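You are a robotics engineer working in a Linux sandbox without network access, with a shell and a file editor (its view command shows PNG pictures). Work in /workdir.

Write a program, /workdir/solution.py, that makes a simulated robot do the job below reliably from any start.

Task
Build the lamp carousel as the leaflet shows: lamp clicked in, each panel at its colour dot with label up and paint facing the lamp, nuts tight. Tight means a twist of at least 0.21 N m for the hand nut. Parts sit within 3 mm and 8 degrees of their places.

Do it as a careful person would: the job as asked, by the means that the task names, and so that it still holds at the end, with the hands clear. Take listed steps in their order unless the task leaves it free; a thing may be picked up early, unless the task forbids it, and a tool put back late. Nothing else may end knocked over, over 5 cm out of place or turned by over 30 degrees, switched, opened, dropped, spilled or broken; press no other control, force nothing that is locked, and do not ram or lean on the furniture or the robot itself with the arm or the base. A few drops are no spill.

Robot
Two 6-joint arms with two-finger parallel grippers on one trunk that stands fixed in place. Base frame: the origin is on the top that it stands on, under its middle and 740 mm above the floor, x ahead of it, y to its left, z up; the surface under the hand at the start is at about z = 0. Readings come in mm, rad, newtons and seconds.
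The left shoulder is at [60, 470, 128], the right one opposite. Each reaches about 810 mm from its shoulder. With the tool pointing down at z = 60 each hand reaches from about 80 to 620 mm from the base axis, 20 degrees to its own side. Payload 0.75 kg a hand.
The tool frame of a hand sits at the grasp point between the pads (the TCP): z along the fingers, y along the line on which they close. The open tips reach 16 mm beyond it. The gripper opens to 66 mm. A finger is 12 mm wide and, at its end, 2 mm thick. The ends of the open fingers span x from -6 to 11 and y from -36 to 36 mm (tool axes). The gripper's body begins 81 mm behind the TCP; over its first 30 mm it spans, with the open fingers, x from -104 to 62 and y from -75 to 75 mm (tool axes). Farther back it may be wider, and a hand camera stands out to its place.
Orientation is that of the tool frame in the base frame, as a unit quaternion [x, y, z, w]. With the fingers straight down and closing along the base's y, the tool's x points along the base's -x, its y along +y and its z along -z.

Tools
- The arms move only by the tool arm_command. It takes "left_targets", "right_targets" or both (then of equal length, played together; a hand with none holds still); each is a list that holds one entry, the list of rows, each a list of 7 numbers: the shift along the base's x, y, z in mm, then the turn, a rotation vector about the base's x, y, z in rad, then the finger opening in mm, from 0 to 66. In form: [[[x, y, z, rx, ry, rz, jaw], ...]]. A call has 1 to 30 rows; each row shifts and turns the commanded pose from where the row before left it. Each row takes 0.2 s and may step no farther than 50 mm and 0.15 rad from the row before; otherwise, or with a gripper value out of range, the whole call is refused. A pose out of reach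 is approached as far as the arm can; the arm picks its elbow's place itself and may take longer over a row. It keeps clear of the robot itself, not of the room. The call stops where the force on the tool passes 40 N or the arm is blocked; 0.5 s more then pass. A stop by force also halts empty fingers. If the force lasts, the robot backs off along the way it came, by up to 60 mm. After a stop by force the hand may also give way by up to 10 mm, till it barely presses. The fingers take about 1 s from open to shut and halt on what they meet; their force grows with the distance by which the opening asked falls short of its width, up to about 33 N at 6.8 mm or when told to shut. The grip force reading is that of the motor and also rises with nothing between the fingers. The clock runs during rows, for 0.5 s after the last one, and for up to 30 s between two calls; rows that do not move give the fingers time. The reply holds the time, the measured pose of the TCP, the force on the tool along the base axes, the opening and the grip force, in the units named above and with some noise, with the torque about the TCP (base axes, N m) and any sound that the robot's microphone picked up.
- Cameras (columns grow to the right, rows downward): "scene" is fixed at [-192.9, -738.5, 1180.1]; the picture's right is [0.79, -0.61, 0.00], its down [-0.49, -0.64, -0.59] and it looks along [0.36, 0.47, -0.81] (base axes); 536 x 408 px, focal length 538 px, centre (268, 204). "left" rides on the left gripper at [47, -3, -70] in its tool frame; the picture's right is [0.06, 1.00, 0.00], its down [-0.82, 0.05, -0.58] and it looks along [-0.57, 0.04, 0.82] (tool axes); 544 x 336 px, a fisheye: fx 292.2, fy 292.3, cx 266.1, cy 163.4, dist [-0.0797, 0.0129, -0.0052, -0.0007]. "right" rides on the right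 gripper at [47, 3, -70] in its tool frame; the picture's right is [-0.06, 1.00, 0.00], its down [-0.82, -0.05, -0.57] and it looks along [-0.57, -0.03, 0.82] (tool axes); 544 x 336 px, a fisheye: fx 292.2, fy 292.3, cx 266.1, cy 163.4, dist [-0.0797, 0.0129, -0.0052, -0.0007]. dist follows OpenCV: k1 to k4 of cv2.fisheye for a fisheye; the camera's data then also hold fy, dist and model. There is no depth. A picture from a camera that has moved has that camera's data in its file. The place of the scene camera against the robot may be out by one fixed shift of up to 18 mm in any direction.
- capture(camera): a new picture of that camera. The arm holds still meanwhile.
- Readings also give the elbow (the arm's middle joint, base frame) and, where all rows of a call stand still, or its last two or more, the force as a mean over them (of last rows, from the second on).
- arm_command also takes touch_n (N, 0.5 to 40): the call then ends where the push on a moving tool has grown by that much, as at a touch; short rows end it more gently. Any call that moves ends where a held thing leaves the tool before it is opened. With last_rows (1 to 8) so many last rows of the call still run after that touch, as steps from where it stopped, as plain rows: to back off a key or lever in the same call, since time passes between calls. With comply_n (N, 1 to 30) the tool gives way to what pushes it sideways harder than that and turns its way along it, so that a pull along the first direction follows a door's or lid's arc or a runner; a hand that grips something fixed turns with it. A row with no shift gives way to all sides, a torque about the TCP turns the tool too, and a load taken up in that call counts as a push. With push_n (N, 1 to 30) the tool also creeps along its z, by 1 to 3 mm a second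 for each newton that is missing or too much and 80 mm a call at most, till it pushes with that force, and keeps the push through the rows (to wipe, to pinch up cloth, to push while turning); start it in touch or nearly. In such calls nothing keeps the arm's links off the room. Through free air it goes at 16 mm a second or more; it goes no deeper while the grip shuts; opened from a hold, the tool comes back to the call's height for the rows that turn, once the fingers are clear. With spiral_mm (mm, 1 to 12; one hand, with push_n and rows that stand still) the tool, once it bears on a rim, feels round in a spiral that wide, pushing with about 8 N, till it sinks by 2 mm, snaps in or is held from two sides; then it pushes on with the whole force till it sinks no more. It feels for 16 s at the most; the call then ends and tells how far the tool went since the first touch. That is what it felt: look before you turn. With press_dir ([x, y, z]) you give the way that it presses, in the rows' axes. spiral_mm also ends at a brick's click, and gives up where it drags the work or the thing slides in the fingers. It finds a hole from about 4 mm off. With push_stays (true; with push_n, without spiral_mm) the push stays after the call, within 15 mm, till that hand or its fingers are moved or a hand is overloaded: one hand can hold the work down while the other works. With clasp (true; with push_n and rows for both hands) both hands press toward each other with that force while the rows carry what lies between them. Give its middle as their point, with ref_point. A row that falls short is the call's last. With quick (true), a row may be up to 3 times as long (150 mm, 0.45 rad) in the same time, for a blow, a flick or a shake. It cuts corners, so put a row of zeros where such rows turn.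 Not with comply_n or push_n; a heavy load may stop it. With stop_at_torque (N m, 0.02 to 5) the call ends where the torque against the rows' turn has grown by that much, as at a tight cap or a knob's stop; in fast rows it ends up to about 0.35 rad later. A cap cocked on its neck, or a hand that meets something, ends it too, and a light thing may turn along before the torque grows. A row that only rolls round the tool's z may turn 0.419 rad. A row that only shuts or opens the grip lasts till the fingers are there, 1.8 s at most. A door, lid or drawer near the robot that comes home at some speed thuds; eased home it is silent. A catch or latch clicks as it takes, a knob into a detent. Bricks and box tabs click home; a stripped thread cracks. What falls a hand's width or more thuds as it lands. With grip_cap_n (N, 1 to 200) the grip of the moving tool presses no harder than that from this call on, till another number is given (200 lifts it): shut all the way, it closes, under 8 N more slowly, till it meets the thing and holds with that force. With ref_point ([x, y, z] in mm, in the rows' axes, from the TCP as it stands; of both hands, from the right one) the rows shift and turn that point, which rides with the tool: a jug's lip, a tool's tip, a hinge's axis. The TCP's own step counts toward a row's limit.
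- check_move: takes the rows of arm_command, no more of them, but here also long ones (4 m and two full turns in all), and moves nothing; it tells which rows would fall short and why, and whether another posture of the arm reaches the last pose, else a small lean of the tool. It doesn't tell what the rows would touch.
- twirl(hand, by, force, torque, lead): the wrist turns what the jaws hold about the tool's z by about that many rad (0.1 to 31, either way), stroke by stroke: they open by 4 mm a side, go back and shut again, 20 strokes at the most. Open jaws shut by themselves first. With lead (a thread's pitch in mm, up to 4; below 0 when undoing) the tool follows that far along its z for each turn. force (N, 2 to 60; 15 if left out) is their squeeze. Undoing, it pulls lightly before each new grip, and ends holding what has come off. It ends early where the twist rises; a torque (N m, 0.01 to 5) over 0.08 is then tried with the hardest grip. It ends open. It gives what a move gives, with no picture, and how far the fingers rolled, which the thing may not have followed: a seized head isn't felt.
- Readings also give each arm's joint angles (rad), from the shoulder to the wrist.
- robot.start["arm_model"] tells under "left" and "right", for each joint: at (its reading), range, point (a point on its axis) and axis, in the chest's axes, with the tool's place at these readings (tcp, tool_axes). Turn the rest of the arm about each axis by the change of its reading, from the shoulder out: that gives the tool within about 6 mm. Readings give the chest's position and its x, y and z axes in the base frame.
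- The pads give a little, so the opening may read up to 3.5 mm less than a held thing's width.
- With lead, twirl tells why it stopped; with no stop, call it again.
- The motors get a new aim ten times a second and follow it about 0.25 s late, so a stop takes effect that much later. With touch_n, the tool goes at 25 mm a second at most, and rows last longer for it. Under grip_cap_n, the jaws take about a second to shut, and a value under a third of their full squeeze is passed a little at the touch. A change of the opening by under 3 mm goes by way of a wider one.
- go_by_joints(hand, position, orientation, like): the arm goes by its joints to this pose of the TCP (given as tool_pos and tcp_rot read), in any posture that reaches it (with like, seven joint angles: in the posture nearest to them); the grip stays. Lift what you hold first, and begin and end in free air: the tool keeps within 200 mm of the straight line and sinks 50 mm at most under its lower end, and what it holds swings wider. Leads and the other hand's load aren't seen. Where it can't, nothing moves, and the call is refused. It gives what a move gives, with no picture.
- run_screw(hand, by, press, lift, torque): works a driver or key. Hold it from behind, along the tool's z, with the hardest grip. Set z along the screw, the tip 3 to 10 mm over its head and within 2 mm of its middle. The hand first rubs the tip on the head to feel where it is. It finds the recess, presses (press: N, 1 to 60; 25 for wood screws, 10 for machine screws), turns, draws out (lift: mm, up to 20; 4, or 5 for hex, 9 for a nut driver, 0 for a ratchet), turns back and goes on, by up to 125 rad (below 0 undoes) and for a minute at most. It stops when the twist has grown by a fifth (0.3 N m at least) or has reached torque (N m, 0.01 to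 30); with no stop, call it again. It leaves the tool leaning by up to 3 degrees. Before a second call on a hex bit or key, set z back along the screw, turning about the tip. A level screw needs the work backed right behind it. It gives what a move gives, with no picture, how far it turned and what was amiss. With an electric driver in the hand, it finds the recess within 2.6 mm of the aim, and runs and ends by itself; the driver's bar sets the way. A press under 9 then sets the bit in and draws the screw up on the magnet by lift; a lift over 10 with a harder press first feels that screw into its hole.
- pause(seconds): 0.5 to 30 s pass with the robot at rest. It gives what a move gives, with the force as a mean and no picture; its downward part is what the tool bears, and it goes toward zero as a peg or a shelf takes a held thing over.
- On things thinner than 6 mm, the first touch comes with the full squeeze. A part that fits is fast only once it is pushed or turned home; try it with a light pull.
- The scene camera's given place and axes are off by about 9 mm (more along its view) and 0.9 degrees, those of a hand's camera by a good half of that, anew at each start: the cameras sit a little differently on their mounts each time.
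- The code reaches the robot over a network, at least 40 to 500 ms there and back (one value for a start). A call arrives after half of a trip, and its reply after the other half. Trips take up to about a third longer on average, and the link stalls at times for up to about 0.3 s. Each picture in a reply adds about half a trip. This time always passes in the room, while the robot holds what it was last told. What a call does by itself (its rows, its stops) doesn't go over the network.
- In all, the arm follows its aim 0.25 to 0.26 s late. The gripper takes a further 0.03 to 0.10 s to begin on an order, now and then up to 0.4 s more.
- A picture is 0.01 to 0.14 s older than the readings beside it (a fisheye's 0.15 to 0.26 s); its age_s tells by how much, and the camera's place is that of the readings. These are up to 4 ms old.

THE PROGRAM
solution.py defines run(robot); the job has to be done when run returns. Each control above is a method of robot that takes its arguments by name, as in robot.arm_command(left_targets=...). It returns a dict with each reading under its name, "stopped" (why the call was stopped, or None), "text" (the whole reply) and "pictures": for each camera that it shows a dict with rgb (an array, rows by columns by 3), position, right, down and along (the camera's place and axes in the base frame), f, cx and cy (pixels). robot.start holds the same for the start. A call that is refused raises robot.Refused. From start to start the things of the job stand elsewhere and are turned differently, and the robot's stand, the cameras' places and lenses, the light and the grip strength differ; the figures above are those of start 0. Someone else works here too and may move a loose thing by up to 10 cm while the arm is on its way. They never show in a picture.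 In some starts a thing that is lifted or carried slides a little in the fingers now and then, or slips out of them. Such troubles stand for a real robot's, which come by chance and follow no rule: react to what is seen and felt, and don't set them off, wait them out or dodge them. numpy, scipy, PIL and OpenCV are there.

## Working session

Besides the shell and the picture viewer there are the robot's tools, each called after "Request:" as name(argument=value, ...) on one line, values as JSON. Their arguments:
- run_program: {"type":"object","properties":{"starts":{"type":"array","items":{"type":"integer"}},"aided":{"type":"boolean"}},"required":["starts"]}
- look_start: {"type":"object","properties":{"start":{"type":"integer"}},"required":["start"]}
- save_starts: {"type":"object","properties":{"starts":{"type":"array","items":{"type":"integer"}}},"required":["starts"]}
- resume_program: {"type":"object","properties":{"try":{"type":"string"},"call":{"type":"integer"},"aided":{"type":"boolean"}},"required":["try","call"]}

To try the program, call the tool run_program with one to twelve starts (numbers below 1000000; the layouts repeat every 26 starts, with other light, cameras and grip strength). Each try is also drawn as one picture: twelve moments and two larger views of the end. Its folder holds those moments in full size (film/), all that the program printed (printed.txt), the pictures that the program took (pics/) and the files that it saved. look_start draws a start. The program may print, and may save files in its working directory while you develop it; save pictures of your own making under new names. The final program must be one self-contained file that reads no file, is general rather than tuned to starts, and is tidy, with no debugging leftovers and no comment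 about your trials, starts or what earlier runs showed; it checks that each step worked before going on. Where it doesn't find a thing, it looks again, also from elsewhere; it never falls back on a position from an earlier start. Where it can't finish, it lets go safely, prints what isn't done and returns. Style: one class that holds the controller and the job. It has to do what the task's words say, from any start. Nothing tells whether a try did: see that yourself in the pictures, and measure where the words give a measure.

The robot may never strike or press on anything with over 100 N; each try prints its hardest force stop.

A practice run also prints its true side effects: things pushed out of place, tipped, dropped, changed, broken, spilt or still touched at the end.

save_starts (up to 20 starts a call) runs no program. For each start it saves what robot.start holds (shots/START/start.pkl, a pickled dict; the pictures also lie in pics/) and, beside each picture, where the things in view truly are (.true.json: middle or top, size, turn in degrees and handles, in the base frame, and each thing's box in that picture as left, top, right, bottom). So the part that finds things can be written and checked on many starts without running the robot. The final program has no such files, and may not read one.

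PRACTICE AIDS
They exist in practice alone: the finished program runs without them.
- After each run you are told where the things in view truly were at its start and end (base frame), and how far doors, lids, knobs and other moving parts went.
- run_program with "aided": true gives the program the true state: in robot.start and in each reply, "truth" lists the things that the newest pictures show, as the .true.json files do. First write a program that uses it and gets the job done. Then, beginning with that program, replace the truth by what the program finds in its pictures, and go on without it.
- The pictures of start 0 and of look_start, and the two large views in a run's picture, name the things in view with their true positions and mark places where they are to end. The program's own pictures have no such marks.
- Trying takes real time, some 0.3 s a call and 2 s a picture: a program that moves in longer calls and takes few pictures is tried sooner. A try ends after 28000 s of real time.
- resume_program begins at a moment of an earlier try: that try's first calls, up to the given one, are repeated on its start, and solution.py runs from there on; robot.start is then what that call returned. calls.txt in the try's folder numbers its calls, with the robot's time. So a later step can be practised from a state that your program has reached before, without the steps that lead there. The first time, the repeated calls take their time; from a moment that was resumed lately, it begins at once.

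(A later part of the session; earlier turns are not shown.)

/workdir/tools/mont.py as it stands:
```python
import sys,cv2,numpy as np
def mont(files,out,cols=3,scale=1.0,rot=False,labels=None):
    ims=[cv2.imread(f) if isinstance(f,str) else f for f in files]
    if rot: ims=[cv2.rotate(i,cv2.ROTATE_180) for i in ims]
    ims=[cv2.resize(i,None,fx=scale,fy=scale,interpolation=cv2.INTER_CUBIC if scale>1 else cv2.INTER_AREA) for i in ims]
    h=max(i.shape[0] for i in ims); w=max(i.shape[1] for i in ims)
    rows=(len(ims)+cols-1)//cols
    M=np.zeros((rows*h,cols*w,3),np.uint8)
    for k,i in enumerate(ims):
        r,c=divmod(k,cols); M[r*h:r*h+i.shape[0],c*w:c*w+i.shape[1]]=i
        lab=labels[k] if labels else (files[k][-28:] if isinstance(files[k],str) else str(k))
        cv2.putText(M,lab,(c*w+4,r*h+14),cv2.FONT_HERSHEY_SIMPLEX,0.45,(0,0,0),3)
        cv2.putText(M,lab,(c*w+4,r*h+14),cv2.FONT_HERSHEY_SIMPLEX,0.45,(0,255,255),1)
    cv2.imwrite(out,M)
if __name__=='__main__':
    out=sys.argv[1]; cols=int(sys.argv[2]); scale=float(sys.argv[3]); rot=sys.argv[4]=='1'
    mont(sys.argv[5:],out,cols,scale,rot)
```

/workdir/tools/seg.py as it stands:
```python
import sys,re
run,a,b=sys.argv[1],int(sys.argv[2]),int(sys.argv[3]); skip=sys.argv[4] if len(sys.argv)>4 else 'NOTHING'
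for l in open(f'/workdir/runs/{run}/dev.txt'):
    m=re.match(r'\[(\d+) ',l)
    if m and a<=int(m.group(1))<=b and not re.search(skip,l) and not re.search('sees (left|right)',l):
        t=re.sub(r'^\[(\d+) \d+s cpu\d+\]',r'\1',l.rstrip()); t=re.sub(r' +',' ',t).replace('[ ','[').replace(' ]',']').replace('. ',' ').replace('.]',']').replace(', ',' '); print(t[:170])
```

```bash
cd /workdir; for s in 54 56 57 58 59 60 61 62 63 64 65 68; do echo "## $s"; grep -E "===|MISHAP|EVENT|TWISTS|PULL" runs/021_start$s/dev.txt | sed -E 's/ [0-9]+s cpu[0-9]+//; s/merit //; s/ lean / l/; s/ final//; s/=== //' | cut -c1-110 | awk '{printf "%s | ", $0} END {print ""}' | cut -c1-2300; done
```

```text
## 54
[25] lamp right 1.0 l0 | [50] EVENT (50, 'snap', None) | [55] narrow tube right 0.98 l8 | [97] wide tube right 0.98 l8 | [138] lid right 0.391 l0 | [172] blue panel left 0.99 l0 | [204] yellow panel left 0.733 l16 | [237] red panel left 0.474 l0 relay | [284] red panel right 0.79 l0 | [315] orange panel left 0.907 l0 | [350] green panel left 0.545 l0 | [383] purple panel left 0.662 l20 | [415] spacer right 0.233 l32 | [457] spacer right 0.643 l0 | [489] spacer right 0.655 l16 | [522] ring left 0.865 l0 | [552] nut right 0.163 l0 relay | [575] nut left 0.287 l4 | [588] EVENT (588, None, 'stopped in row 3 (left hand): the force on the tool passed its limit at 44 N (the rea | [588] MISHAP the left arm stopped: stopped in row 3 (left hand): the force on the tool passed its limit at 44  | [609] nut left 0.288 l4 | [620] EVENT (620, None, 'stopped in row 3 (left hand): the force on the tool passed its limit at 43 N (the rea | [620] MISHAP the left arm stopped: stopped in row 3 (left hand): the force on the tool passed its limit at 43  | [641] nut left 0.288 l4 | [652] EVENT (652, None, 'stopped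 in row 4 (left hand): the force on the tool passed its limit at 44 N (the rea | [652] MISHAP the left arm stopped: stopped in row 4 (left hand): the force on the tool passed its limit at 44  | [673] nut left 0.288 l4 | [684] EVENT (684, None, 'stopped in row 4 (left hand): the force on the tool passed its limit at 44 N (the rea | [684] MISHAP the left arm stopped: stopped in row 4 (left hand): the force on the tool passed its limit at 44  | [705] nut left 0.288 l4 | [716] EVENT (716, None, 'stopped in row 4 (left hand): the force on the tool passed its limit at 43 N (the rea | [716] MISHAP the left arm stopped: stopped in row 4 (left hand): the force on the tool passed its limit at 43  | [737] nut left 0.287 l4 | [748] EVENT (748, None, 'stopped in row 4 (left hand): the force on the tool passed its limit at 43 N (the rea | [748] MISHAP the left arm stopped: stopped in row 4 (left hand): the force on the tool passed its limit at 43  | [769] nut left 0.287 l4 | [778] EVENT (778, None, 'stopped in row 4 (left hand): the force on the tool passed its limit at 40 N (the rea | [778] MISHAP the left arm stopped: stopped in row 4 (left hand): the force on the tool passed its limit at
## 56
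[22] lamp right 1.0 l0 | [52] EVENT (51, 'snap', None) | [54] narrow tube right 0.89 l16 | [105] wide tube right 0.902 l16 | [154] lid right 0.388 l0 | [182] blue panel left 0.986 l0 | [212] yellow panel left 0.881 l16 | [244] red panel left 0.427 l0 relay | [277] red panel right 0.683 l10 | [314] orange panel left 0.904 l0 | [351] green panel left 0.802 l0 | [417] purple panel left 0.659 l20 | [449] spacer right 0.252 l40 | [492] spacer right 0.509 l24 | [525] spacer right 0.682 l8 | [570] ring left 0.864 l0 | [599] nut right 0.176 l0 relay | [621] nut left 0.311 l4 | [653] PULL 2.9 [-2.1, 4.1, -2.2] | [664] PULL 3.0 [-2.5, 3.8, -2.1] | [680] PULL 8.3 [-2.1, 4.1, -2.4] | [694] PULL 2.1 [-2.3, 2.2, -1.3] | [712] PULL 9.3 [-4.2, 5.3, -2.5] | [726] PULL 1.9 [-2.4, 4.5, -1.7] | [741] PULL 3.1 [-1.8, 3.1, -1.9] | [754] PULL 0.1 [-5.5, 5.8, -8.8] | [821] TWISTS [ 0.   -0.02 -0.01  0.06  0.17  0.37] friction 0.08 grip 32.4 | [824] nut right 0.303 l4 | [849] PULL 2.5 [-0.7, -3.7, -2.8] | [865] PULL 4.1 [-0.7, -3.8, -1.3] | [879] PULL 3.4 [0.0, -2.4, -0.5] | [889] PULL 2.2 [-1.1, -5.1, -1.0] | [906] PULL 3.1 [-1.2, -3.4, -0.9] | [921] PULL 3.9 [-0.6, -4.3, -0.5] | [932] PULL 1.6 [-2.0, -5.2, -1.6] | [946] PULL 4.6 [-1.2, -3.7, -2.2] | [963] PULL 4.3 [-0.5, -4.4, -2.6] | [976] PULL 4.4 [-1.0, -6.1, -1.1] | [987] PULL 8.9 [1.1, 2.9, 1.3] | [1003] PULL 0.9 [-2.9, -6.5, -2.6] | [1081] TWISTS [ 0.    0.02  0.    0.05 -0.01  0.16  0.33  0.43] friction 0.072 grip 33.0 | [1084] nut right 0.425 l0 | [1110] PULL 6.5 [-1.4, -2.4, -2.3] | [1125] PULL 7.3 [0.0, -0.9, -1.5] | [1139] PULL 7.3 [-1.1, -0.7, -1.6] | [1153] PULL 7.2 [0.1, -0.3, -1.7] | [1167] PULL 6.6 [-0.9, -1.1, -1.1] | [1183] PULL 6.3 [-0.4, -2.4, -1.1] | [1202] PULL 5.8 [-0.2, -1.6, -1.4] | [1217] PULL 8.0 [-0.9, -0.8, -1.2] |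 [1238] PULL 8.0 [-1.1, -1.0, -1.6] | [1257] PULL 11.2 [-1.9, -3.9, -2.1] | [1274] PULL 6.7 [-0.6, -1.0, -2.4] | [1290] PULL 11.2 [-2.4, -3.7, -2.2] | [1304] PULL 6.5 [-1.4, -1.7, -1.3] | [1306] MISHAP the nut doesn't go in | [1342] PULL 9.3 [-1.5, -2.5, -1.1] | [1356] PULL 7.2 [-0.9, -2.1, -2.6] | [1372] PULL 7.7 [-0.7, -1.9, -1.6] | [1386] PULL 8.5 [-1.1, -3.0, -1.5] | [1399] PULL 7.4 [-0.2, -1.2, -1.2] | [1420] PULL 12.2 [-2.1, -3.9, -0.3] | [1438] PULL 8.5 [-0.4, -2.8, -1.8] | [1452] PULL 1
## 57
[29] lamp right 0.999 l0 | [54] EVENT (54, 'snap', None) | [59] narrow tube right 0.923 l16 | [108] wide tube left 0.923 l16 | [155] lid right 0.387 l0 | [219] blue panel left 0.983 l0 | [252] yellow panel left 0.931 l8 | [286] red panel left 0.476 l0 relay | [319] red panel right 0.794 l0 | [351] orange panel left 0.901 l0 | [389] green panel left 0.829 l0 | [423] purple panel left 0.753 l16 | [462] spacer right 0.304 l40 | [528] spacer right 0.562 l0 | [564] spacer right 0.633 l24 | [600] ring left 0.864 l0 | [630] nut right 0.176 l0 relay | [648] nut left 0.372 l0 | [679] PULL 0.0 [-1.7, 3.8, -4.6] | [701] EVENT (701, None, 'stopped in row 8 (left hand): the held thing left the tool; the commanded pose is now | [701] MISHAP the left arm stopped: stopped in row 8 (left hand): the held thing left the tool; the commanded p | [791] TWISTS [ 0.    0.   -0.01  0.    0.06  0.03  0.08  0.19  0.12  0.39] friction 0.057 grip 33.4 | [794] nut right 0.251 l4 | [822] PULL 7.3 [0.0, -4.3, -3.5] | [835] PULL 12.8 [-2.0, -7.4, -2.3] | [850] PULL 6.0 [-1.4, -5.2, -2.3] | [867] PULL 4.9 [-1.2, -5.8, -2.5] | [878] PULL 3.9 [-0.9, -4.8, -2.0] | [902] PULL 8.9 [-2.0, -5.6, -3.1] | [923] PULL 4.3 [-1.2, -3.5, -1.7] | [937] PULL 9.3 [-1.8, -6.2, -1.8] | [953] PULL 6.7 [-1.5, -5.3, -2.7] | [972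] PULL 4.9 [-0.4, -4.2, -2.7] | [984] PULL 5.5 [-1.5, -5.3, -1.7] | [996] PULL 9.0 [-1.6, -5.9, -2.9] | [1007] PULL 5.3 [-1.6, -4.1, -1.6] | [1009] MISHAP the nut doesn't go in | [1053] PULL 0.1 [-1.1, -4.1, -10.1] | [1128] EVENT (1128, None, 'stopped in row 2 (right hand): the held thing left the tool; the commanded pose is  | [1128] MISHAP the right arm stopped: stopped in row 2 (right hand): the held thing left the tool; the commande | [1164] TWISTS [0.   0.15 0.29 0.18 0.53] friction 0.061 grip 32.8 | [1167] nut right 0.499 l0 | [1188] PULL 2.0 [-0.6, -2.5, -1.3] | [1197] PULL 3.8 [-1.3, -2.3, -2.2] | [1209] PULL 0.1 [-1.3, -2.0, -7.5] | [1279] TWISTS [0.   0.   0.06 0.14 0.32 0.39] friction 0.069 grip 32.6 | 
## 58
[28] lamp right 0.98 l8 | [56] EVENT (55, 'snap', None) | [58] narrow tube right 0.816 l24 | [105] wide tube right 0.833 l24 | [153] lid right 0.326 l8 | [181] blue panel left 0.84 l0 | [210] yellow panel left 0.966 l0 | [241] red panel left 0.997 l0 | [328] orange panel left 0.5 l20 | [375] green panel left 0.764 l10 | [421] purple panel left 0.939 l8 | [453] spacer right 0.247 l40 | [487] spacer right 0.301 l32 | [521] spacer right 0.676 l8 | [559] ring left 0.877 l0 | [597] nut left 0.223 l4 | [624] PULL 1.9 [-1.6, 2.1, -2.1] | [636] PULL 1.3 [-0.6, 3.2, -1.3] | [648] PULL 1.3 [-1.4, 3.6, -2.3] | [663] PULL 2.8 [-0.7, 2.1, -1.4] | [673] PULL 2.5 [-1.4, 1.8, -1.5] | [691] PULL 1.8 [-0.5, 2.6, -1.3] | [702] PULL 1.4 [0.0, 1.2, -0.8] | [711] PULL 1.9 [-1.0, 1.7, -1.5] | [724] PULL 2.2 [-0.5, 0.5, -1.4] | [736] PULL 1.5 [-1.3, 3.3, -2.0] | [749] PULL 0.1 [0.0, 0.9, -7.1] | [823] TWISTS [ 0.   -0.    0.01  0.07  0.13  0.26  0.19  0.13  0.31  0.25] friction 0.079 grip 21.5 | [826] nut right 0.153 l0 relay | [846] nut left 0.412 l0 | [881] PULL 8.3 [-0.7, 1.4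, -2.2] | [895] PULL 21.1 [-3.5, 5.0, -2.1] | [915] PULL 17.6 [-3.1, 5.7, -1.7] | [929] PULL 15.6 [-3.2, 5.6, -1.9] | [949] PULL 17.8 [-3.1, 4.9, -3.1] | [963] MISHAP the base isn't where it was | [1002] PULL 11.0 [-1.2, 2.3, -1.4] | [1018] PULL 16.2 [-3.0, 4.3, -3.0] | [1044] PULL 17.2 [-2.9, 6.0, -2.7] | [1059] PULL 11.9 [-1.6, 1.7, -1.7] | [1078] PULL 1.7 [-4.4, 7.0, -17.3] | [1095] PULL 16.9 [-4.0, 5.0, -2.0] | [1109] PULL 15.3 [-3.6, 5.4, -2.4] | [1123] PULL 15.8 [-3.9, 5.9, -2.6] | [1139] PULL 17.6 [-2.9, 5.8, -3.4] | [1156] PULL 15.2 [-3.4, 6.3, -2.6] | [1162] MISHAP the base isn't where it was | [1203] PULL 7.7 [-1.0, 3.4, -1.4] | [1220] EVENT (1220, None, 'stopped in row 3 (left hand): the force on the tool passed its limit at 40 N (the r | [1220] MISHAP the left arm stopped: stopped in row 3 (left hand): the force on the tool passed its limit at 40 | [1251] PULL 1.0 [-2.4, 3.4, -2.0] | [1328] TWISTS [0.   0.03 0.03 0.03 0.04 0.04 0.14 0.06 0.27 0.22 0.22 0.12 0.12 0.01] friction 0.073 grip 22.0 | [1331] nut right 0.433 l0 | [1356] PULL 1.4 [-0.6, -1.3, -2.1] | [1365] PULL 3.6 [-1.3, -3.2, -1.8] | [1381] PULL 3.2 [-0.9, -1.7, -1.9] | [1400] PULL 3.1 [-0.8, -2.6, -1.4] | [1412] PULL 3.7 [-0.6, -3.4, -1
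## 59
[25] lamp right 1.0 l0 | [55] EVENT (54, 'snap', None) | [57] narrow tube right 0.979 l8 | [105] wide tube right 0.98 l8 | [149] lid right 0.392 l0 | [176] blue panel left 0.984 l0 | [207] yellow panel left 0.938 l8 | [241] red panel left 0.501 l0 relay | [274] red panel right 0.759 l8 | [311] orange panel left 0.896 l0 | [345] green panel left 0.817 l0 | [385] purple panel left 0.656 l20 | [421] spacer right 0.484 l32 | [460] spacer right 0.686 l16 | [471] EVENT (471, None, 'stopped in row 1 (right hand): the held thing left the tool; the commanded pose is no | [471] MISHAP the right arm stopped: stopped in row 1 (right hand): the held thing left the tool; the commanded | [492] spacer right 0.686 l16 | [501] MISHAP the fingers missed the spacer | [521] spacer right 0.687 l16 | [529] MISHAP the fingers missed the spacer | [549] spacer right 0.687 l16 | [557] MISHAP the fingers missed the spacer | [577] spacer right 0.687 l16 | [584] MISHAP the fingers missed the spacer | [604] spacer right 0.687 l16 | [611] MISHAP the fingers missed the spacer | [631] spacer right 0.687 l16 | [638] MISHAP the fingers missed the spacer | [658] spacer right 0.687 l16 | [666] MISHAP the fingers missed the spacer | 
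## 60
[22] lamp right 0.999 l0 | [46] EVENT (46, 'snap', None) | [51] narrow tube left 0.833 l24 | [97] wide tube right 0.98 l8 | [144] lid right 0.378 l0 | [173] blue panel left 0.832 l0 | [208] yellow panel left 0.957 l0 | [241] red panel left 0.969 l8 | [272] orange panel left 0.569 l8 | [320] green panel left 0.182 l32 relay | [352] green panel right 0.966 l0 | [386] MISHAP the green panel hasn't stayed in place | [404] green panel right 0.936 l0 | [434] purple panel left 0.279 l32 | [495] spacer right 0.362 l32 | [529] spacer right 0.552 l24 | [562] spacer right 0.577 l16 | [600] ring left 0.868 l0 | [627] nut right 0.175 l0 relay | [631] MISHAP the nut isn't where it was | [649] nut right 0.175 l0 relay | [652] MISHAP the nut isn't where it was | [670] nut right 0.176 l0 relay | [673] MISHAP the nut isn't where it was | [691] nut right 0.176 l0 relay | [694] MISHAP the nut isn't where it was | [712] nut right 0.176 l0 relay | [715] MISHAP the nut isn't where it was | [733] nut right 0.176 l0 relay | [736] MISHAP the nut isn't where it was | [754] nut right 0.176 l0 relay | [757] MISHAP the nut isn't where it was | [775] nut right 0.176 l0 relay | [778] MISHAP the nut isn't where it was | 
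## 61
[25] lamp right 0.999 l0 | [48] EVENT (48, 'snap', None) | [53] narrow tube left 0.923 l16 | [102] wide tube right 0.923 l16 | [149] lid right 0.39 l0 | [175] blue panel left 0.983 l0 | [210] yellow panel left 0.956 l8 | [230] MISHAP the base isn't where it was | [271] red panel left 0.476 l0 relay | [305] red panel right 0.793 l0 | [339] orange panel left 0.889 l0 | [371] green panel left 0.742 l0 | [402] purple panel left 0.672 l20 | [485] spacer right 0.23 l40 | [537] spacer right 0.525 l16 | [572] spacer right 0.543 l16 | [612] ring left 0.855 l0 | [640] nut right 0.176 l0 relay | [660] nut left 0.316 l4 | [685] PULL 4.9 [-2.2, 3.7, -0.9] | [699] PULL 4.8 [-1.4, 3.1, -1.7] | [718] PULL 4.0 [-1.9, 3.9, -2.0] | [732] PULL 5.8 [-0.3, 1.5, -1.7] | [745] PULL 5.5 [-1.1, 2.7, -1.5] | [761] PULL 5.1 [-2.3, 2.9, -2.2] | [772] PULL 6.8 [-2.0, 1.7, -0.9] | [786] PULL 6.5 [-2.4, 4.9, -1.0] | [803] PULL 5.2 [-2.0, 3.5, -1.5] | [817] PULL 5.4 [-2.7, 4.1, -2.2] | [828] PULL 5.4 [-1.2, 2.8, -1.7] | [845] PULL 6.4 [-1.6, 3.7, -2.5] | [857] PULL 5.9 [-3.1, 5.4, -1.1] | [859] MISHAP the nut doesn't go in | [904] PULL 5.6 [-0.9, 2.2, -1.2] | [923] PULL 3.9 [-3.3, 3.7, -2.0] | [943] PULL 7.8 [-3.2, 6.3, -2.1] | [960] PULL 5.6 [-0.9, 2.9, -2.0] | [974] PULL 12.9 [-3.1, 5.0, -1.2] | [988] PULL 7.1 [-1.2, 4.0, -2.0] | [999] PULL 5.2 [-1.6, 3.5, -1.3] | [1013] PULL 4.2 [-1.4, 3.2, -2.0] | [1026] PULL 6.0 [-3.5, 5.6, -3.0] | [1041] PULL 4.7 [-2.9, 4.4, -2.0] | [1059] PULL 5.5 [-3.3, 4.7, -2.4] | [1083] PULL 5.9 [-3.1, 4.1, -1.6] | [1097] PULL 4.6 [-3.2, 5.7, -2.4] | [1099] MISHAP the nut doesn't go in | [1132] PULL 9.1 [-2.7, 4.1, -1.9] | [1150] PULL 6.9 [-1.7, 5.4, -1.7] | [1172] PULL 1.0 [-4.8, 8.0, -2.7] | [1248] TWISTS [0.   0.05 0.01 0.03 0.05 0.1  0.25 0.48] friction 0.088 grip 33.4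 | [1251] nut right 0.332 l0 | [1275] PULL 2.9 [-1.4, -5.8, -3.1] | [1292] PULL 1.6 [-1.0, -5.2, -2.3] | [1302] PULL 1.6 [-1.1, -5.5, -2.6] | [1314] PULL 1.8 [-1.7, -5.8, -1.8] | [1327] PULL 2.7 [-1.8, -5.2, -1.4] | [1342] PULL 2.1 [-1.7, -5.9, -2.7] | [1352] PULL 2.3 [-1.3, -4.8, -1.8] | [1364] PULL 2.7 [-1.4, -5.4, -2.7] | [1378] PULL 2.8 [-0.5, -5.7, -2.2] | [1392] PULL 5.2 [-1.4, -6.2, -2.0] | [1403] PULL 6.8 [-2.5, -7.0, -3.0] | [1417] PULL 3.3 [-0.7, -6.3, -3.4] | [1432] PULL 5.9 [-1.6, -7.4
## 62
[25] lamp right 0.999 l0 | [53] EVENT (53, 'snap', None) | [58] narrow tube right 0.922 l16 | [108] wide tube right 0.923 l16 | [158] lid right 0.342 l0 | [162] MISHAP the lid isn't where it was | [181] lid right 0.345 l0 | [210] blue panel left 0.992 l0 | [243] yellow panel left 0.912 l16 | [271] red panel left 0.401 l20 relay | [301] red panel right 0.913 l0 | [338] orange panel left 0.914 l0 | [373] green panel left 0.441 l20 | [538] purple panel left 0.67 l20 | [576] spacer right 0.243 l40 | [618] spacer right 0.406 l24 | [656] spacer right 0.651 l0 | [689] ring left 0.863 l0 | [701] EVENT (701, None, 'stopped in row 10 (left hand): the held thing left the tool; the commanded pose is no | [701] MISHAP the left arm stopped: stopped in row 10 (left hand): the held thing left the tool; the commanded  | [722] ring left 0.858 l0 | [725] MISHAP the ring isn't where it was | [743] ring left 0.858 l0 | [746] MISHAP the ring isn't where it was | [764] ring left 0.858 l0 | [767] MISHAP the ring isn't where it was | [785] ring left 0.857 l0 | [788] MISHAP the ring isn't where it was | [806] ring left 0.857 l0 | [809] MISHAP the ring isn't where it was | [827] ring left 0.857 l0 | [830] MISHAP the ring isn't where it was | [848] ring left 0.857 l0 | [851] MISHAP the ring isn't where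 it was | 
## 63
[22] lamp right 0.98 l8 | [47] EVENT (46, 'snap', None) | [49] narrow tube right 0.923 l16 | [103] wide tube right 0.924 l16 | [153] lid right 0.35 l8 | [182] blue panel left 0.985 l0 | [212] yellow panel left 0.976 l0 | [244] red panel left 0.612 l16 | [276] orange panel left 0.897 l0 | [309] green panel left 0.81 l0 | [342] purple panel left 0.846 l0 | [374] spacer right 0.266 l40 | [411] spacer right 0.541 l24 | [446] spacer right 0.705 l0 | [457] EVENT (457, None, 'stopped in row 1 (right hand): the held thing left the tool; the commanded pose is no | [457] MISHAP the right arm stopped: stopped in row 1 (right hand): the held thing left the tool; the commanded | [478] spacer right 0.704 l0 | [485] MISHAP the fingers missed the spacer | [505] spacer right 0.705 l0 | [512] MISHAP the fingers missed the spacer | [532] spacer right 0.705 l0 | [540] MISHAP the fingers missed the spacer | [560] spacer right 0.706 l0 | [567] MISHAP the fingers missed the spacer | [587] spacer right 0.706 l0 | [595] MISHAP the fingers missed the spacer | [615] spacer right 0.707 l0 | [624] MISHAP the fingers missed the spacer | [644] spacer right 0.707 l0 | [651] MISHAP the fingers missed the spacer | 
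## 64
[22] lamp right 0.98 l8 | [29] MISHAP the fingers missed the lamp | 
## 65

## 68
[25] lamp right 0.979 l8 | [54] EVENT (53, 'snap', None) | [56] narrow tube right 0.923 l16 | [105] wide tube right 0.922 l16 | [150] lid right 0.337 l8 | [180] blue panel left 0.982 l0 | [208] yellow panel left 0.756 l24 | [237] red panel left 0.481 l8 relay | [268] red panel right 0.806 l0 | [304] orange panel left 0.898 l0 | [337] green panel left 0.793 l8 | [371] purple panel left 0.553 l30 | [385] EVENT (385, None, 'stopped in row 12 (left hand): the held thing left the tool; the commanded pose is no | [385] MISHAP the left arm stopped: stopped in row 12 (left hand): the held thing left the tool; the commanded  | 
```

```bash
cd /workdir; python3 tools/seg.py 021_start56 1084 1156; cat tools/st.py
```

```text
1084 r sees base n46 sh0.68 sur8.6 [-0.5 1.2 0.3] [-0 0.1 0.5] sg [1 1 0.8] [0.2 0.2 0.2]
1084 r sees base n46 sh0.70 sur0.4 [-0.4 1.4 0.2] [-0.1 -0 0.8] sg [1 1 0.8] [0.2 0.2 0.2]
1084 r sees nut n60 sh0.92 sur0.6 [0.2 0.2 0.2] [-0 0 4.2] sg [0.4 0.4 0.7] [0.2 0.2 11.5]
1084 TRUE nut [([251.0 -165.0 8.0] 15.0 0) ([200.0 30.0 152.0] 16.0 0)] est [191.3 21.7 144.1]
1084 === nut right merit 0.425 lean 0 final
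1085 jaw r 44.0 -> 44.4 0.0
1086 travel r [238 -175 66] q [1.01 0.12 1.96 0.01 1.04 2.31] miss [0.9 1.3 -5.3] [-0.5 0.1 -1.5]
1087 r sees nut n60 sh0.90 sur7.4 [0.3 -0.3 -0.1] [-0 0 1.4] sg [1 1 0.7] [0.2 0.2 0.5]
1088 slide r [-1.4 -1.2 -28.6] miss [1.2 0.9 15.6]
1089 slide r [-1.2 -0.9 -15.6] miss [-1.1 -0.1 -3.6]
1090 slide r [1.1 0.1 -11.4] miss [0.6 -0.6 1.4]
1091 slide r [-0.6 0.6 -8.4] miss [1 -0 1.1]
1092 slide r [-1 0 -1.1] miss [0.7 -0.1 0.9]
1093 jaw r 0.0 -> 26.9 33.1
1094 slide r [0 0 12] miss [0.3 0.4 2.8]
1095 r sees nut n38 sh0.97 sur0.8 [-0.1 0.2 -0.6] [0.5 0.2 1.2] sg [0.4 1.4 1.4] [0.7 0.6 6]
1097 travel r [277 -114 189] q [1.01 0.24 1.36 0.02 1.52 -0.13] miss [-0.4 0.7 -7.1] [-0.2 -0.2 -1]
1098 r sees base n73 sh0.82 sur5.7 [0.4 0.3 -0.2] [-0.1 -0.1 0.4] sg [1 0.9 0.8] [0.2 0.2 0.2]
1098 r sees ring n78 sh0.88 sur5.2 [0.2 0.7 0] [-0.1 0 0.1] sg [0.4 0.3 0.4] [0.1 0.1 0.1]
1098 r sees nut n38 sh0.84 sur0.5 [-0 -0 -0.2] [0.4 0.1 -0.1] sg [0.2 0.6 1.1] [0.6 0.6 0.4]
1099 travel l [169 2 223] q [-1.52 -0.04 1.88 0.82 0.67 -1.11] miss [-3.7 -0.6 -4.5] [0.4 0.8 0.6]
1100 l no view of base
1100 l sees ring n114 sh0.85 sur3.3 [0 1.3 -0.5] [-0 -0 0.2] sg [0.8 0.9 0.8] [0.2 0.2 0.2]
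1100 l sees nut n36 sh0.73 sur1.1 [0 0.7 0.9] [-0.1 0.1 -0] sg [0.4 0.7 1.1] [0.6 0.5 0.4]
1101 slide r [1.5 -0.1 -16.2] miss [1.7 -1.6 1]
1102 slide r [-1.7 1.6 -1] miss [-0.4 -1.3 1]
1103 r sees base n90 sh0.81 sur3.3 [-0.2 -0.2 -0.1] [-0 0 0.2] sg [0.6 0.6 0.5] [0.1 0.1 0.1]
1103 r sees ring n61 sh0.96 sur1.7 [0.1 0.2 0.1] [0 0 -0] sg [0.3 0.3 0.3] [0.1 0.1 0.1]
1103 r sees nut n38 sh0.92 sur0.2 [-0 0 -0] [0.2 0.1 -0.1] sg [0.2 0.3 0.4] [0.5 0.5 0.3]
1104 l no view of base
1104 l sees ring n114 sh0.86 sur1.0 [-0.1 0.2 0.1] [-0.1 -0.1 0] sg [0.3 0.4 0.3] [0.1 0.1 0.2]
1104 l sees nut n32 sh0.67 sur1.6 [-0.2 -0.2 0.2] [-0.4 0.1 0] sg [0.4 0.4 0.5] [0.5 0.5 0.3]
1104 l sees nut n32 sh0.76 sur2.1 [-0.3 -2.1 -0.2] [-3.4 0.5 -0] sg [0.4 0.4 0.5] [0.5 0.5 0.3]
1105 slide r [1 1.5 -3] miss [0.5 0.5 2.7]
1106 slide r [-0.5 -0.5 -2.7] miss [0.3 1.4 2.6]
1107 slide r [-0.3 -1.4 -2.6] miss [-0.2 0.1 0.2]
1108 slide r [0.2 -0.1 -6.2] miss [0.4 0.2 1.3]
1108 lower 0 [-0.26 -0.42 1.31 -0.78 0.05 0.83] [-0.7 1.1 4.5]
1109 roll -0.06 T [-0.17 0.06 -0.33] F [-0.4 0.6 10.0] w 26.9 lag6 0.001 nut in tool [array([0.9 -0  10.9])]
1110 slide r [0 0 5] miss [-0.2 2 1.5]
1110 PULL 6.5 [-1.4 -2.4 -2.3]
1111 roll 0.06 T [-0.03 -0.02 0.05] F [-1.2 -2.0 0.1] w 26.9 lag6 0.024 nut in tool [array([0.9 -0  10.9])]
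1112 slide r [0 0 1] miss [0.1 0.7 8.1]
1113 travel r [278 -114 180] q [1 0.25 1.37 0.02 1.5 -0.13] miss [-1.9 -0.8 -7.9] [-0 -0.1 -0.7]
1114 slide r [-1.7 -1.2 -7.9] miss [0.4 1.5 4]
1115 slide r [-0.4 -1.5 -4] miss [0.3 0.5 2.2]
1116 r sees base n84 sh0.79 sur4.1 [-0.1 0.2 -0] [-0.1 0 0.3] sg [0.8 0.8 0.7] [0.2 0.2 0.2]
1116 r sees ring n66 sh0.94 sur2.4 [0 0.4 0] [-0 -0 -0] sg [0.3 0.3 0.4] [0.1 0.1 0.1]
1116 r sees nut n38 sh0.88 sur0.3 [-0 0.1 -0.2] [0.3 0.1 -0] sg [0.3 0.8 0.8] [0.7 0.5 0.3]
1117 l no view of base
1117 l sees ring n115 sh0.88 sur0.5 [-0.1 0 -0.1] [-0 -0 0] sg [0.4 0.5 0.4] [0.1 0.1 0.2]
1117 l sees nut n32 sh0.73 sur1.1 [-0.1 -0.5 -0.4] [-0.3 0.1 -0] sg [0.4 0.5 0.7] [0.7 0.4 0.3]
1118 slide r [0.5 -0.1 -3.6] miss [0.1 -0.5 2.2]
1119 slide r [-0.1 0.5 -2.2] miss [-0.9 -0.1 0.9]
1120 slide r [0.9 0.1 -0.9] miss [-0.5 -0.5 1.1]
1121 slide r [0.5 0.5 -1.1] miss [0.2 -0.6 1.3]
1122 slide r [-0.2 0.6 -1.3] miss [-0.5 0.1 1.3]
1123 slide r [0.5 -0.1 -7.3] miss [0.4 -0.2 1]
1123 lower 0 [-0.45 0 1.03 -0.58 0.11 -0.08] [2.3 3.6 -0.6]
1124 roll -0.07 T [-0.08 -0.05 -0.3] F [1.8 3.8 2.4] w 26.9 lag6 0.001 nut in tool [array([0.6 -0  11.5])]
1125 slide r [0 0 5] miss [-0.4 1 2.3]
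1125 PULL 7.3 [0.0 -0.9 -1.5]
1126 roll 0.07 T [-0.06 0.0 0.04] F [0.8 0.6 -1.0] w 26.9 lag6 0.022 nut in tool [array([0.6 -0  11.5])]
1127 slide r [-0 -0 -0] miss [-2.1 -2.1 2.9]
1128 travel l [261 49 261] q [-1.05 0.08 1.39 -0.14 1.26 0.34] miss [-2.7 -1.8 -8] [0 0.3 0.5]
1129 l sees base n29 sh0.92 sur3.4 [0.6 0.7 0.3] [0 0 0.3] sg [1.1 1.1 0.7] [0.2 0.2 0.2]
1129 l sees ring n100 sh0.92 sur1.2 [-0.1 -0.2 -0.2] [0.1 -0.1 -0.1] sg [0.4 0.4 0.5] [0.1 0.1 0.1]
1129 l sees nut n41 sh0.56 sur0.4 [0.2 -0 -0.5] [-0.1 0.1 -0] sg [0.7 1 1] [0.8 0.5 0.4]
1129 l sees nut n41 sh0.57 sur0.3 [0.1 0.3 -0.8] [-0.7 0.2 0] sg [0.7 1 1] [0.8 0.5 0.4]
1130 slide r [1.6 -0.8 -4.9] miss [-0.1 -0.2 6.7]
1131 slide r [0.1 0.2 -6.7] miss [0.4 0.7 4.7]
1132 r sees base n85 sh0.79 sur1.2 [-0 0.1 -0.1] [-0 0 0.1] sg [0.7 0.7 0.6] [0.2 0.2 0.2]
1132 r sees ring n70 sh0.90 sur2.6 [0.1 0.5 -0] [-0 -0 0] sg [0.3 0.3 0.4] [0.1 0.1 0.1]
1132 r sees nut n38 sh0.46 sur2.3 [0.1 0.3 -0.1] [0.2 -0.2 -0.3] sg [0.3 0.6 0.5] [0.7 0.5 0.3]
1132 r sees nut n38 sh0.87 sur36.1 [0.3 0.4 0.8] [-0.3 -1.5 -3.5] sg [0.3 0.6 0.5] [0.7 0.5 0.3]
1133 l sees base n29 sh0.95 sur0.9 [-0.1 -0.1 0] [-0 0 0.1] sg [0.4 0.4 0.3] [0.1 0.1 0.1]
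1133 l sees ring n99 sh0.91 sur0.8 [0 -0.1 -0.1] [0.1 -0 -0] sg [0.3 0.3 0.3] [0.1 0.1 0.1]
1133 l sees nut n44 sh0.63 sur0.1 [0 0.1 0.1] [0.1 0.1 -0.1] sg [0.3 0.4 0.5] [0.7 0.5 0.4]
1133 l sees nut n44 sh0.62 sur0.2 [-0 0.3 0.1] [1 0.2 -0.1] sg [0.3 0.4 0.5] [0.7 0.5 0.4]
1134 slide r [0.4 -0.2 -6.9] miss [1.1 0.8 4.2]
1135 slide r [-1.1 -0.8 -4.2] miss [-0.1 0.4 1.4]
1136 slide r [0.1 -0.4 -1.4] miss [0 0.1 1.2]
1137 slide r [0 -0 -7.2] miss [-0.2 0.4 3.1]
1137 lower 0 [0.41 -0.3 3.08 -0.55 0.02 -0.28] [1.7 3.1 0.8]
1138 roll -0.07 T [0.01 0.0 -0.27] F [2.4 2.6 0.5] w 26.8 lag6 -0.001 nut in tool [array([0.8 0  12])]
1139 slide r [0 0 5] miss [0.2 1.6 2.3]
1139 PULL 7.3 [-1.1 -0.7 -1.6]
1140 roll 0.07 T [0.05 -0.04 0.04] F [0.2 -2.0 -1.3] w 26.8 lag6 0.025 nut in tool [array([0.8 0  12])]
1141 slide r [-0 -0 -0.2] miss [-1.9 -1.5 2.8]
1142 slide r [1.4 -0.2 -3.8] miss [1.2 -0.6 7.1]
1143 slide r [-1.2 0.6 -7.1] miss [0.1 -0.1 4.9]
1144 r sees base n85 sh0.81 sur0.8 [-0.2 -0.1 0] [-0 0 0.1] sg [0.8 0.7 0.6] [0.2 0.2 0.2]
1144 r sees ring n67 sh0.88 sur1.1 [0 0.3 0.1] [-0 -0 -0] sg [0.3 0.3 0.4] [0.1 0.1 0.1]
1144 r sees nut n38 sh0.49 sur2.7 [-0.5 0 0.1] [0 -0.1 0.1] sg [0.3 0.8 0.8] [0.9 0.5 0.4]
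1144 r sees nut n38 sh0.85 sur40.1 [0.4 -0.3 -0.4] [2.6 -1.8 -3.7] sg [0.3 0.8 0.8] [0.9 0.5 0.4]
1145 l sees base n29 sh0.94 sur0.6 [-0 -0.1 0.1] [-0 0 0.1] sg [0.4 0.4 0.3] [0.1 0.1 0.1]
1145 l sees ring n97 sh0.92 sur0.3 [-0 -0.1 0] [0 -0 -0] sg [0.2 0.2 0.3] [0.1 0.1 0.1]
1145 l sees nut n44 sh0.62 sur0.7 [0.2 0.1 -0.1] [0.2 0.1 -0.1] sg [0.3 0.5 0.7] [0.9 0.5 0.4]
1145 l sees nut n44 sh0.62 sur0.5 [0.1 0.8 -0.6] [-0.8 0.2 -0.3] sg [0.3 0.5 0.7] [0.9 0.5 0.4]
1146 slide r [-0.5 0.9 -6.5] miss [-0.1 0.2 3.3]
1147 slide r [0.1 -0.2 -3.3] miss [-0.5 0.1 -0]
1148 slide r [0.5 -0.1 0] miss [-0.5 0.3 1.2]
1149 slide r [0.5 -0.3 -1.2] miss [-0.2 0.1 1.4]
1150 slide r [0.2 -0.1 -1.4] miss [0.3 -0.3 1.5]
1151 slide r [-0.3 0.3 -7.5] miss [0.5 0.4 3.2]
1151 lower 0 [-0.32 -0.59 3.18 -0.31 0.11 -0.01] [0.6 2.0 0.3]
1152 roll -0.07 T [0.01 0.08 -0.14] F [1.2 1.0 2.0] w 26.8 lag6 0.008 nut in tool [array([0.8 -0.3 12])]
1153 slide r [0 0 5] miss [0.3 1.5 2.3]
1153 PULL 7.2 [0.1 -0.3 -1.7]
1154 roll 0.07 T [-0.05 0.01 0.04] F [-0.5 0.4 -0.8] w 26.8 lag6 0.024 nut in tool [array([0.8 -0.3 12])]
1155 slide r [0 0 0.8] miss [0.5 1.3 6.5]
1156 slide r [-1 -2.8 -7.5] miss [1.4 1.5 7.1]
import os; os.environ['OMP_NUM_THREADS']='1'
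from rect import *
from mont import mont
Dev.files=False
def load(run,n,see=()):
    st,name,pic=pickle.load(open(f'/workdir/runs/{run}/st/{n:04d}.pkl','rb'))
    b=Dev.__new__(Dev); b.__dict__.update(st); b.out=None; b.shot=None; b.robot=Record(n=n,t=0)
    s=b.prepare(b.arms[name],pic)
    for t in see: b.see(s,eval('b.'+t))
    return b,s
def log(run): return pickle.load(open(f'/workdir/runs/{run}/log.pkl','rb'))
```

```bash
cd /workdir; for s in 56 57 58 61; do echo "## $s"; grep -B2 "PULL" runs/021_start$s/dev.txt | grep -E "roll|PULL" | sed -E 's/ [0-9]+s cpu[0-9]+//' | awk '{ if ($2=="roll") printf "%s r%s ", $1,$3; else printf "P%s | ", $3 } END {print ""}' | cut -c1-1500; done; python3 tools/seg.py 021_start57 660 705 "sees|no view"
```

```text
## 56
[652] r-0.02 P2.9 | [663] r-0.04 P3.0 | [679] r-0.04 P8.3 | [693] r-0.02 P2.1 | [711] r0.02 P9.3 | [725] r0.02 P1.9 | [740] r0.04 P3.1 | [753] r0.04 P0.1 | [848] r-0.1 P2.5 | [864] r-0.06 P4.1 | [878] r-0.06 P3.4 | [888] r-0.06 P2.2 | [905] r-0.05 P3.1 | [920] r-0.05 P3.9 | [931] r-0.05 P1.6 | [945] r-0.06 P4.6 | [962] r-0.06 P4.3 | [975] r-0.05 P4.4 | [986] r-0.05 P8.9 | [1002] r-0.07 P0.9 | [1109] r-0.06 P6.5 | [1124] r-0.07 P7.3 | [1138] r-0.07 P7.3 | [1152] r-0.07 P7.2 | [1166] r-0.07 P6.6 | [1182] r-0.07 P6.3 | [1201] r-0.03 P5.8 | [1216] r-0.02 P8.0 | [1237] r-0.01 P8.0 | [1256] r-0.0 P11.2 | [1273] r0.0 P6.7 | [1289] r-0.0 P11.2 | [1303] r0.0 P6.5 | [1341] r0.01 P9.3 | [1355] r0.01 P7.2 | [1371] r0.01 P7.7 | [1385] r0.01 P8.5 | [1398] r0.01 P7.4 | [1419] r0.03 P12.2 | [1437] r0.02 P8.5 | [1451] r0.03 P12.0 | [1487] r0.04 P11.1 | [1521] r-0.19 P11.7 | [1589] r0.06 P6.3 | [1600] r0.06 P6.3 | [1612] r0.06 P7.7 | [1622] r0.06 P5.1 | [1633] r0.06 P5.7 | [1648] r0.06 P5.2 | [1660] r0.06 P5.9 | [1671] r0.06 P5.9 |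 [1683] r0.06 P5.1 | [1696] r0.07 P5.8 | [1705] r0.06 P5.7 | [1736] r-0.0 P0.8 | 
## 57
[678] r-0.02 P0.0 | [821] r-0.0 P7.3 | [834] r-0.01 P12.8 | [849] r-0.0 P6.0 | [866] r0.03 P4.9 | [877] r0.02 P3.9 | [901] r0.01 P8.9 | [922] r0.02 P4.3 | [936] r0.02 P9.3 | [952] r0.02 P6.7 | [971] r0.01 P4.9 | [983] r0.02 P5.5 | [995] r0.01 P9.0 | [1006] r0.01 P5.3 | [1052] r0.01 P0.1 | [1187] r0.04 P2.0 | [1196] r0.03 P3.8 | [1208] r0.04 P0.1 | 
## 58
[623] r-0.02 P1.9 | [635] r-0.01 P1.3 | [647] r-0.0 P1.3 | [662] r-0.02 P2.8 | [672] r-0.01 P2.5 | [690] r0.0 P1.8 | [701] r0.01 P1.4 | [710] r0.01 P1.9 | [723] r0.01 P2.2 | [735] r0.0 P1.5 | [748] r0.02 P0.1 | [880] r-0.01 P8.3 | [894] r-0.02 P21.1 | [914] r-0.02 P17.6 | [928] r-0.02 P15.6 | [948] r-0.01 P17.8 | [1001] r0.0 P11.0 | [1017] r-0.01 P16.2 | [1043] r0.02 P17.2 | [1058] r0.0 P11.9 | [1077] r0.03 P1.7 | [1094] r-0.0 P16.9 | [1108] r0.0 P15.3 | [1122] r0.0 P15.8 | [1138] r-0.0 P17.6 | [1155] r-0.0 P15.2 | [1202] r-0.11 P7.7 | [1250] r-0.2 P1.0 | [1355] r-0.07 P1.4 | [1364] r-0.07 P3.6 | [1380] r-0.04 P3.2 | [1399] r-0.04 P3.1 | [1411] r-0.05 P3.7 | [1424] r-0.05 P4.8 | [1437] r-0.04 P3.5 | [1448] r-0.04 P2.8 | [1463] r-0.04 P3.2 | [1474] r-0.04 P7.0 | [1486] r-0.05 P3.8 | [1497] r-0.03 P7.3 | [1514] r-0.04 P3.9 | [1550] r-0.03 P3.7 | [1560] r-0.02 P3.6 | [1571] r-0.03 P3.5 | [1587] r-0.03 P6.3 | [1599] r-0.04 P3.3 | [1614] r-0.04 P3.1 | [1626] r-0.03 P7.2 | [1639] r-0.01 P5.5 | [1654] r-0.01 P7.5 | [1665] r-0.01 P6.1 | [1677] r0.0 P3.1 | [1689] r-0.0 P6.2 | [1702] r-0.02 P4.0 | [1735] r-0.03 P6.6 | [1748] r-0.04 P6.4 | [1759] r-0.03 P6.8 | [1772] r-0.02 P5.1 | [1785] r-0.01 P4.1 | [1799] r0.0 P7.1 | [1809] r0.01 P7.2 | [1821] r0.01 P6.8 | [1834] r0.01 P6.8 | [1851] r0.03 P7.2 | [1862] r0.03 P3.2 | [1876] r-0.2 P7.1 | [1891]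 r0.04 P2.9 | [1925] r0.04 P7.2 | [1944] r-0.1 P3.0 | [1961] r-0.09 P4.0 | [1976] r-0.08 P3.6 | [1991] r-0.09 P2.2 | [2006] r-0.09 P3.7 | [2019] 
## 61
[684] r-0.09 P4.9 | [698] r-0.06 P4.8 | [717] r-0.04 P4.0 | [731] r-0.04 P5.8 | [744] r-0.03 P5.5 | [760] r-0.03 P5.1 | [771] r-0.03 P6.8 | [785] r-0.04 P6.5 | [802] r-0.05 P5.2 | [816] r-0.05 P5.4 | [827] r-0.04 P5.4 | [844] r-0.03 P6.4 | [856] r-0.03 P5.9 | [903] r-0.03 P5.6 | [922] r-0.06 P3.9 | [942] r-0.05 P7.8 | [959] r-0.04 P5.6 | [973] r-0.04 P12.9 | [987] r-0.04 P7.1 | [998] r-0.04 P5.2 | [1012] r-0.04 P4.2 | [1025] r-0.03 P6.0 | [1040] r-0.05 P4.7 | [1058] r-0.04 P5.5 | [1082] r-0.04 P5.9 | [1096] r-0.03 P4.6 | [1131] r-0.13 P9.1 | [1149] r-0.14 P6.9 | [1171] r-0.14 P1.0 | [1274] r-0.07 P2.9 | [1291] r-0.06 P1.6 | [1301] r-0.05 P1.6 | [1313] r-0.04 P1.8 | [1326] r-0.03 P2.7 | [1341] r-0.03 P2.1 | [1351] r-0.03 P2.3 | [1363] r-0.03 P2.7 | [1377] r-0.03 P2.8 | [1391] r-0.01 P5.2 | [1402] r-0.02 P6.8 | [1416] r-0.02 P3.3 | [1431] r-0.01 P5.9 | [1467] r-0.07 P2.5 | [1477] r-0.07 P5.2 | [1492] r-0.08 P4.5 | [1503] r-0.09 P6.1 | [1519] r-0.1 P4.5 | [1532] r-0.09 P3.7 | [1547] r-0.11 P4.2 | [1565] r-0.18 P4.7 | [1580] r-0.18 P2.4 | [1594] r-0.18 P6.1 | [1608] r-0.18 P2.9 | [1626] r-0.18 P4.4 | 
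661 travel l [349 41 183] q [-0.98 0.58 0.86 -0 1.68 -0.19] miss [0.2 1.1 1.1] [0 -0.2 -0.4]
663 travel r [402 -129 215] q [0.45 0.36 1.33 0.89 1.51 -1.6] miss [-1.6 0.6 -1.3] [-0.2 0.1 0.2]
665 slide l [-0.7 -1.3 -7.7] miss [-1.2 1.1 -0.6]
666 slide l [1.2 -1.1 0.6] miss [0.6 -1.4 -1.7]
669 travel l [349 41 175] q [-0.98 0.58 0.9 -0.01 1.65 -0.18] miss [0.5 -0.5 2.5] [0.1 0.1 -0.1]
672 slide l [1 -0.4 0.4] miss [0.5 0.1 -1.9]
673 slide l [-0.5 -0.1 1.9] miss [0.6 -0.2 -1.6]
674 slide l [-0.6 0.2 1.6] miss [0.6 -0.3 -1.6]
675 slide l [-0.6 0.3 1.6] miss [-0.2 0.5 -1.4]
676 slide l [0.2 -0.5 1.4] miss [-0.2 0.4 -1.3]
677 slide l [0.2 -0.3 -4.7] miss [0.2 -0.4 1.2]
677 lower 0 [-0.41 -0 1.18 0.12 -0.32 0.21] [4.3 -4.4 2.6]
678 roll -0.02 T [0.16 0.01 -0.08] F [5.1 -5.3 4.7] w 26.0 lag6 -0.005 nut in tool [array([-1.7 -0  6.5])]
679 slide l [0 0 5] miss [-0.1 0 -5]
679 PULL 0.0 [-1.7 3.8 -4.6]
681 travel r [250 -370 290] q [0.46 -0.44 1.78 0.05 1.83 -0] miss [-0.1 0.1 -3.2] [-0.1 -0.3 -0.4]
682 jaw l 38.0 -> 37.8 0.0
683 roll -1.95 T [-0.03 -0.05 -0.01] F [-2.2 2.6 -2.0] w 37.8 lag6 -0.006 nut in tool [array([1.4 -4.2 4.7])]
685 slide l [3.5 -1.3 5.6] miss [-0.1 -0.6 -3.2]
686 slide l [0.1 0.6 3.2] miss [0.4 0.2 -1.3]
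687 jaw l 0.0 -> 27.0 12.5
688 roll 4.3 T [0.06 0.0 0.04] F [-3.8 3.7 0.0] w 27.0 lag6 0.01 nut in tool [array([1.8 0  8.7])]
689 jaw l 38.0 -> 38.2 0.0
690 roll -4.31 T [-0.01 0.02 -0.04] F [3.4 -2.5 3.0] w 38.2 lag6 -0.002 nut in tool [array([1.7 3  7.4])]
692 slide l [-3.5 0.9 3.3] miss [1.1 -0.4 -3.2]
693 slide l [-1.1 0.4 3.2] miss [0.2 0.3 -1.9]
694 jaw l 0.0 -> 26.6 12.9
695 roll 4.3 T [-0.06 -0.1 0.06] F [-2.8 3.8 -1.2] w 26.6 lag6 0.007 nut in tool [array([2.3 -0.1 9.9])]
696 jaw l 38.0 -> 37.5 0.0
697 roll -4.29 T [0.02 0.02 0.0] F [0.9 -1.9 0.8] w 37.5 lag6 -0.001 nut in tool [array([-1.4 -1.1 11.7])]
699 slide l [0.6 -2.7 -1.1] miss [0.5 0.5 -0.9]
700 jaw l 0.0 -> 26.5 13.2
701 EVENT (701 None 'stopped in row 8 (left hand): the held thing left the tool; the commanded pose is now the measured one')
701 MISHAP the left arm stopped: stopped in row 8 (left hand): the held thing left the tool; the commanded pose is now the measured one
702 jaw l 12.1 -> 11.9 0.0
703 slide l [0.9 0.4 35] miss [0 0.9 5.9]
705 travel l [230 430 330] q [-0.43 -0.52 1.71 0.18 2.01 1.21] miss [-0.5 0.1 -2] [0 0 -0.1]
```

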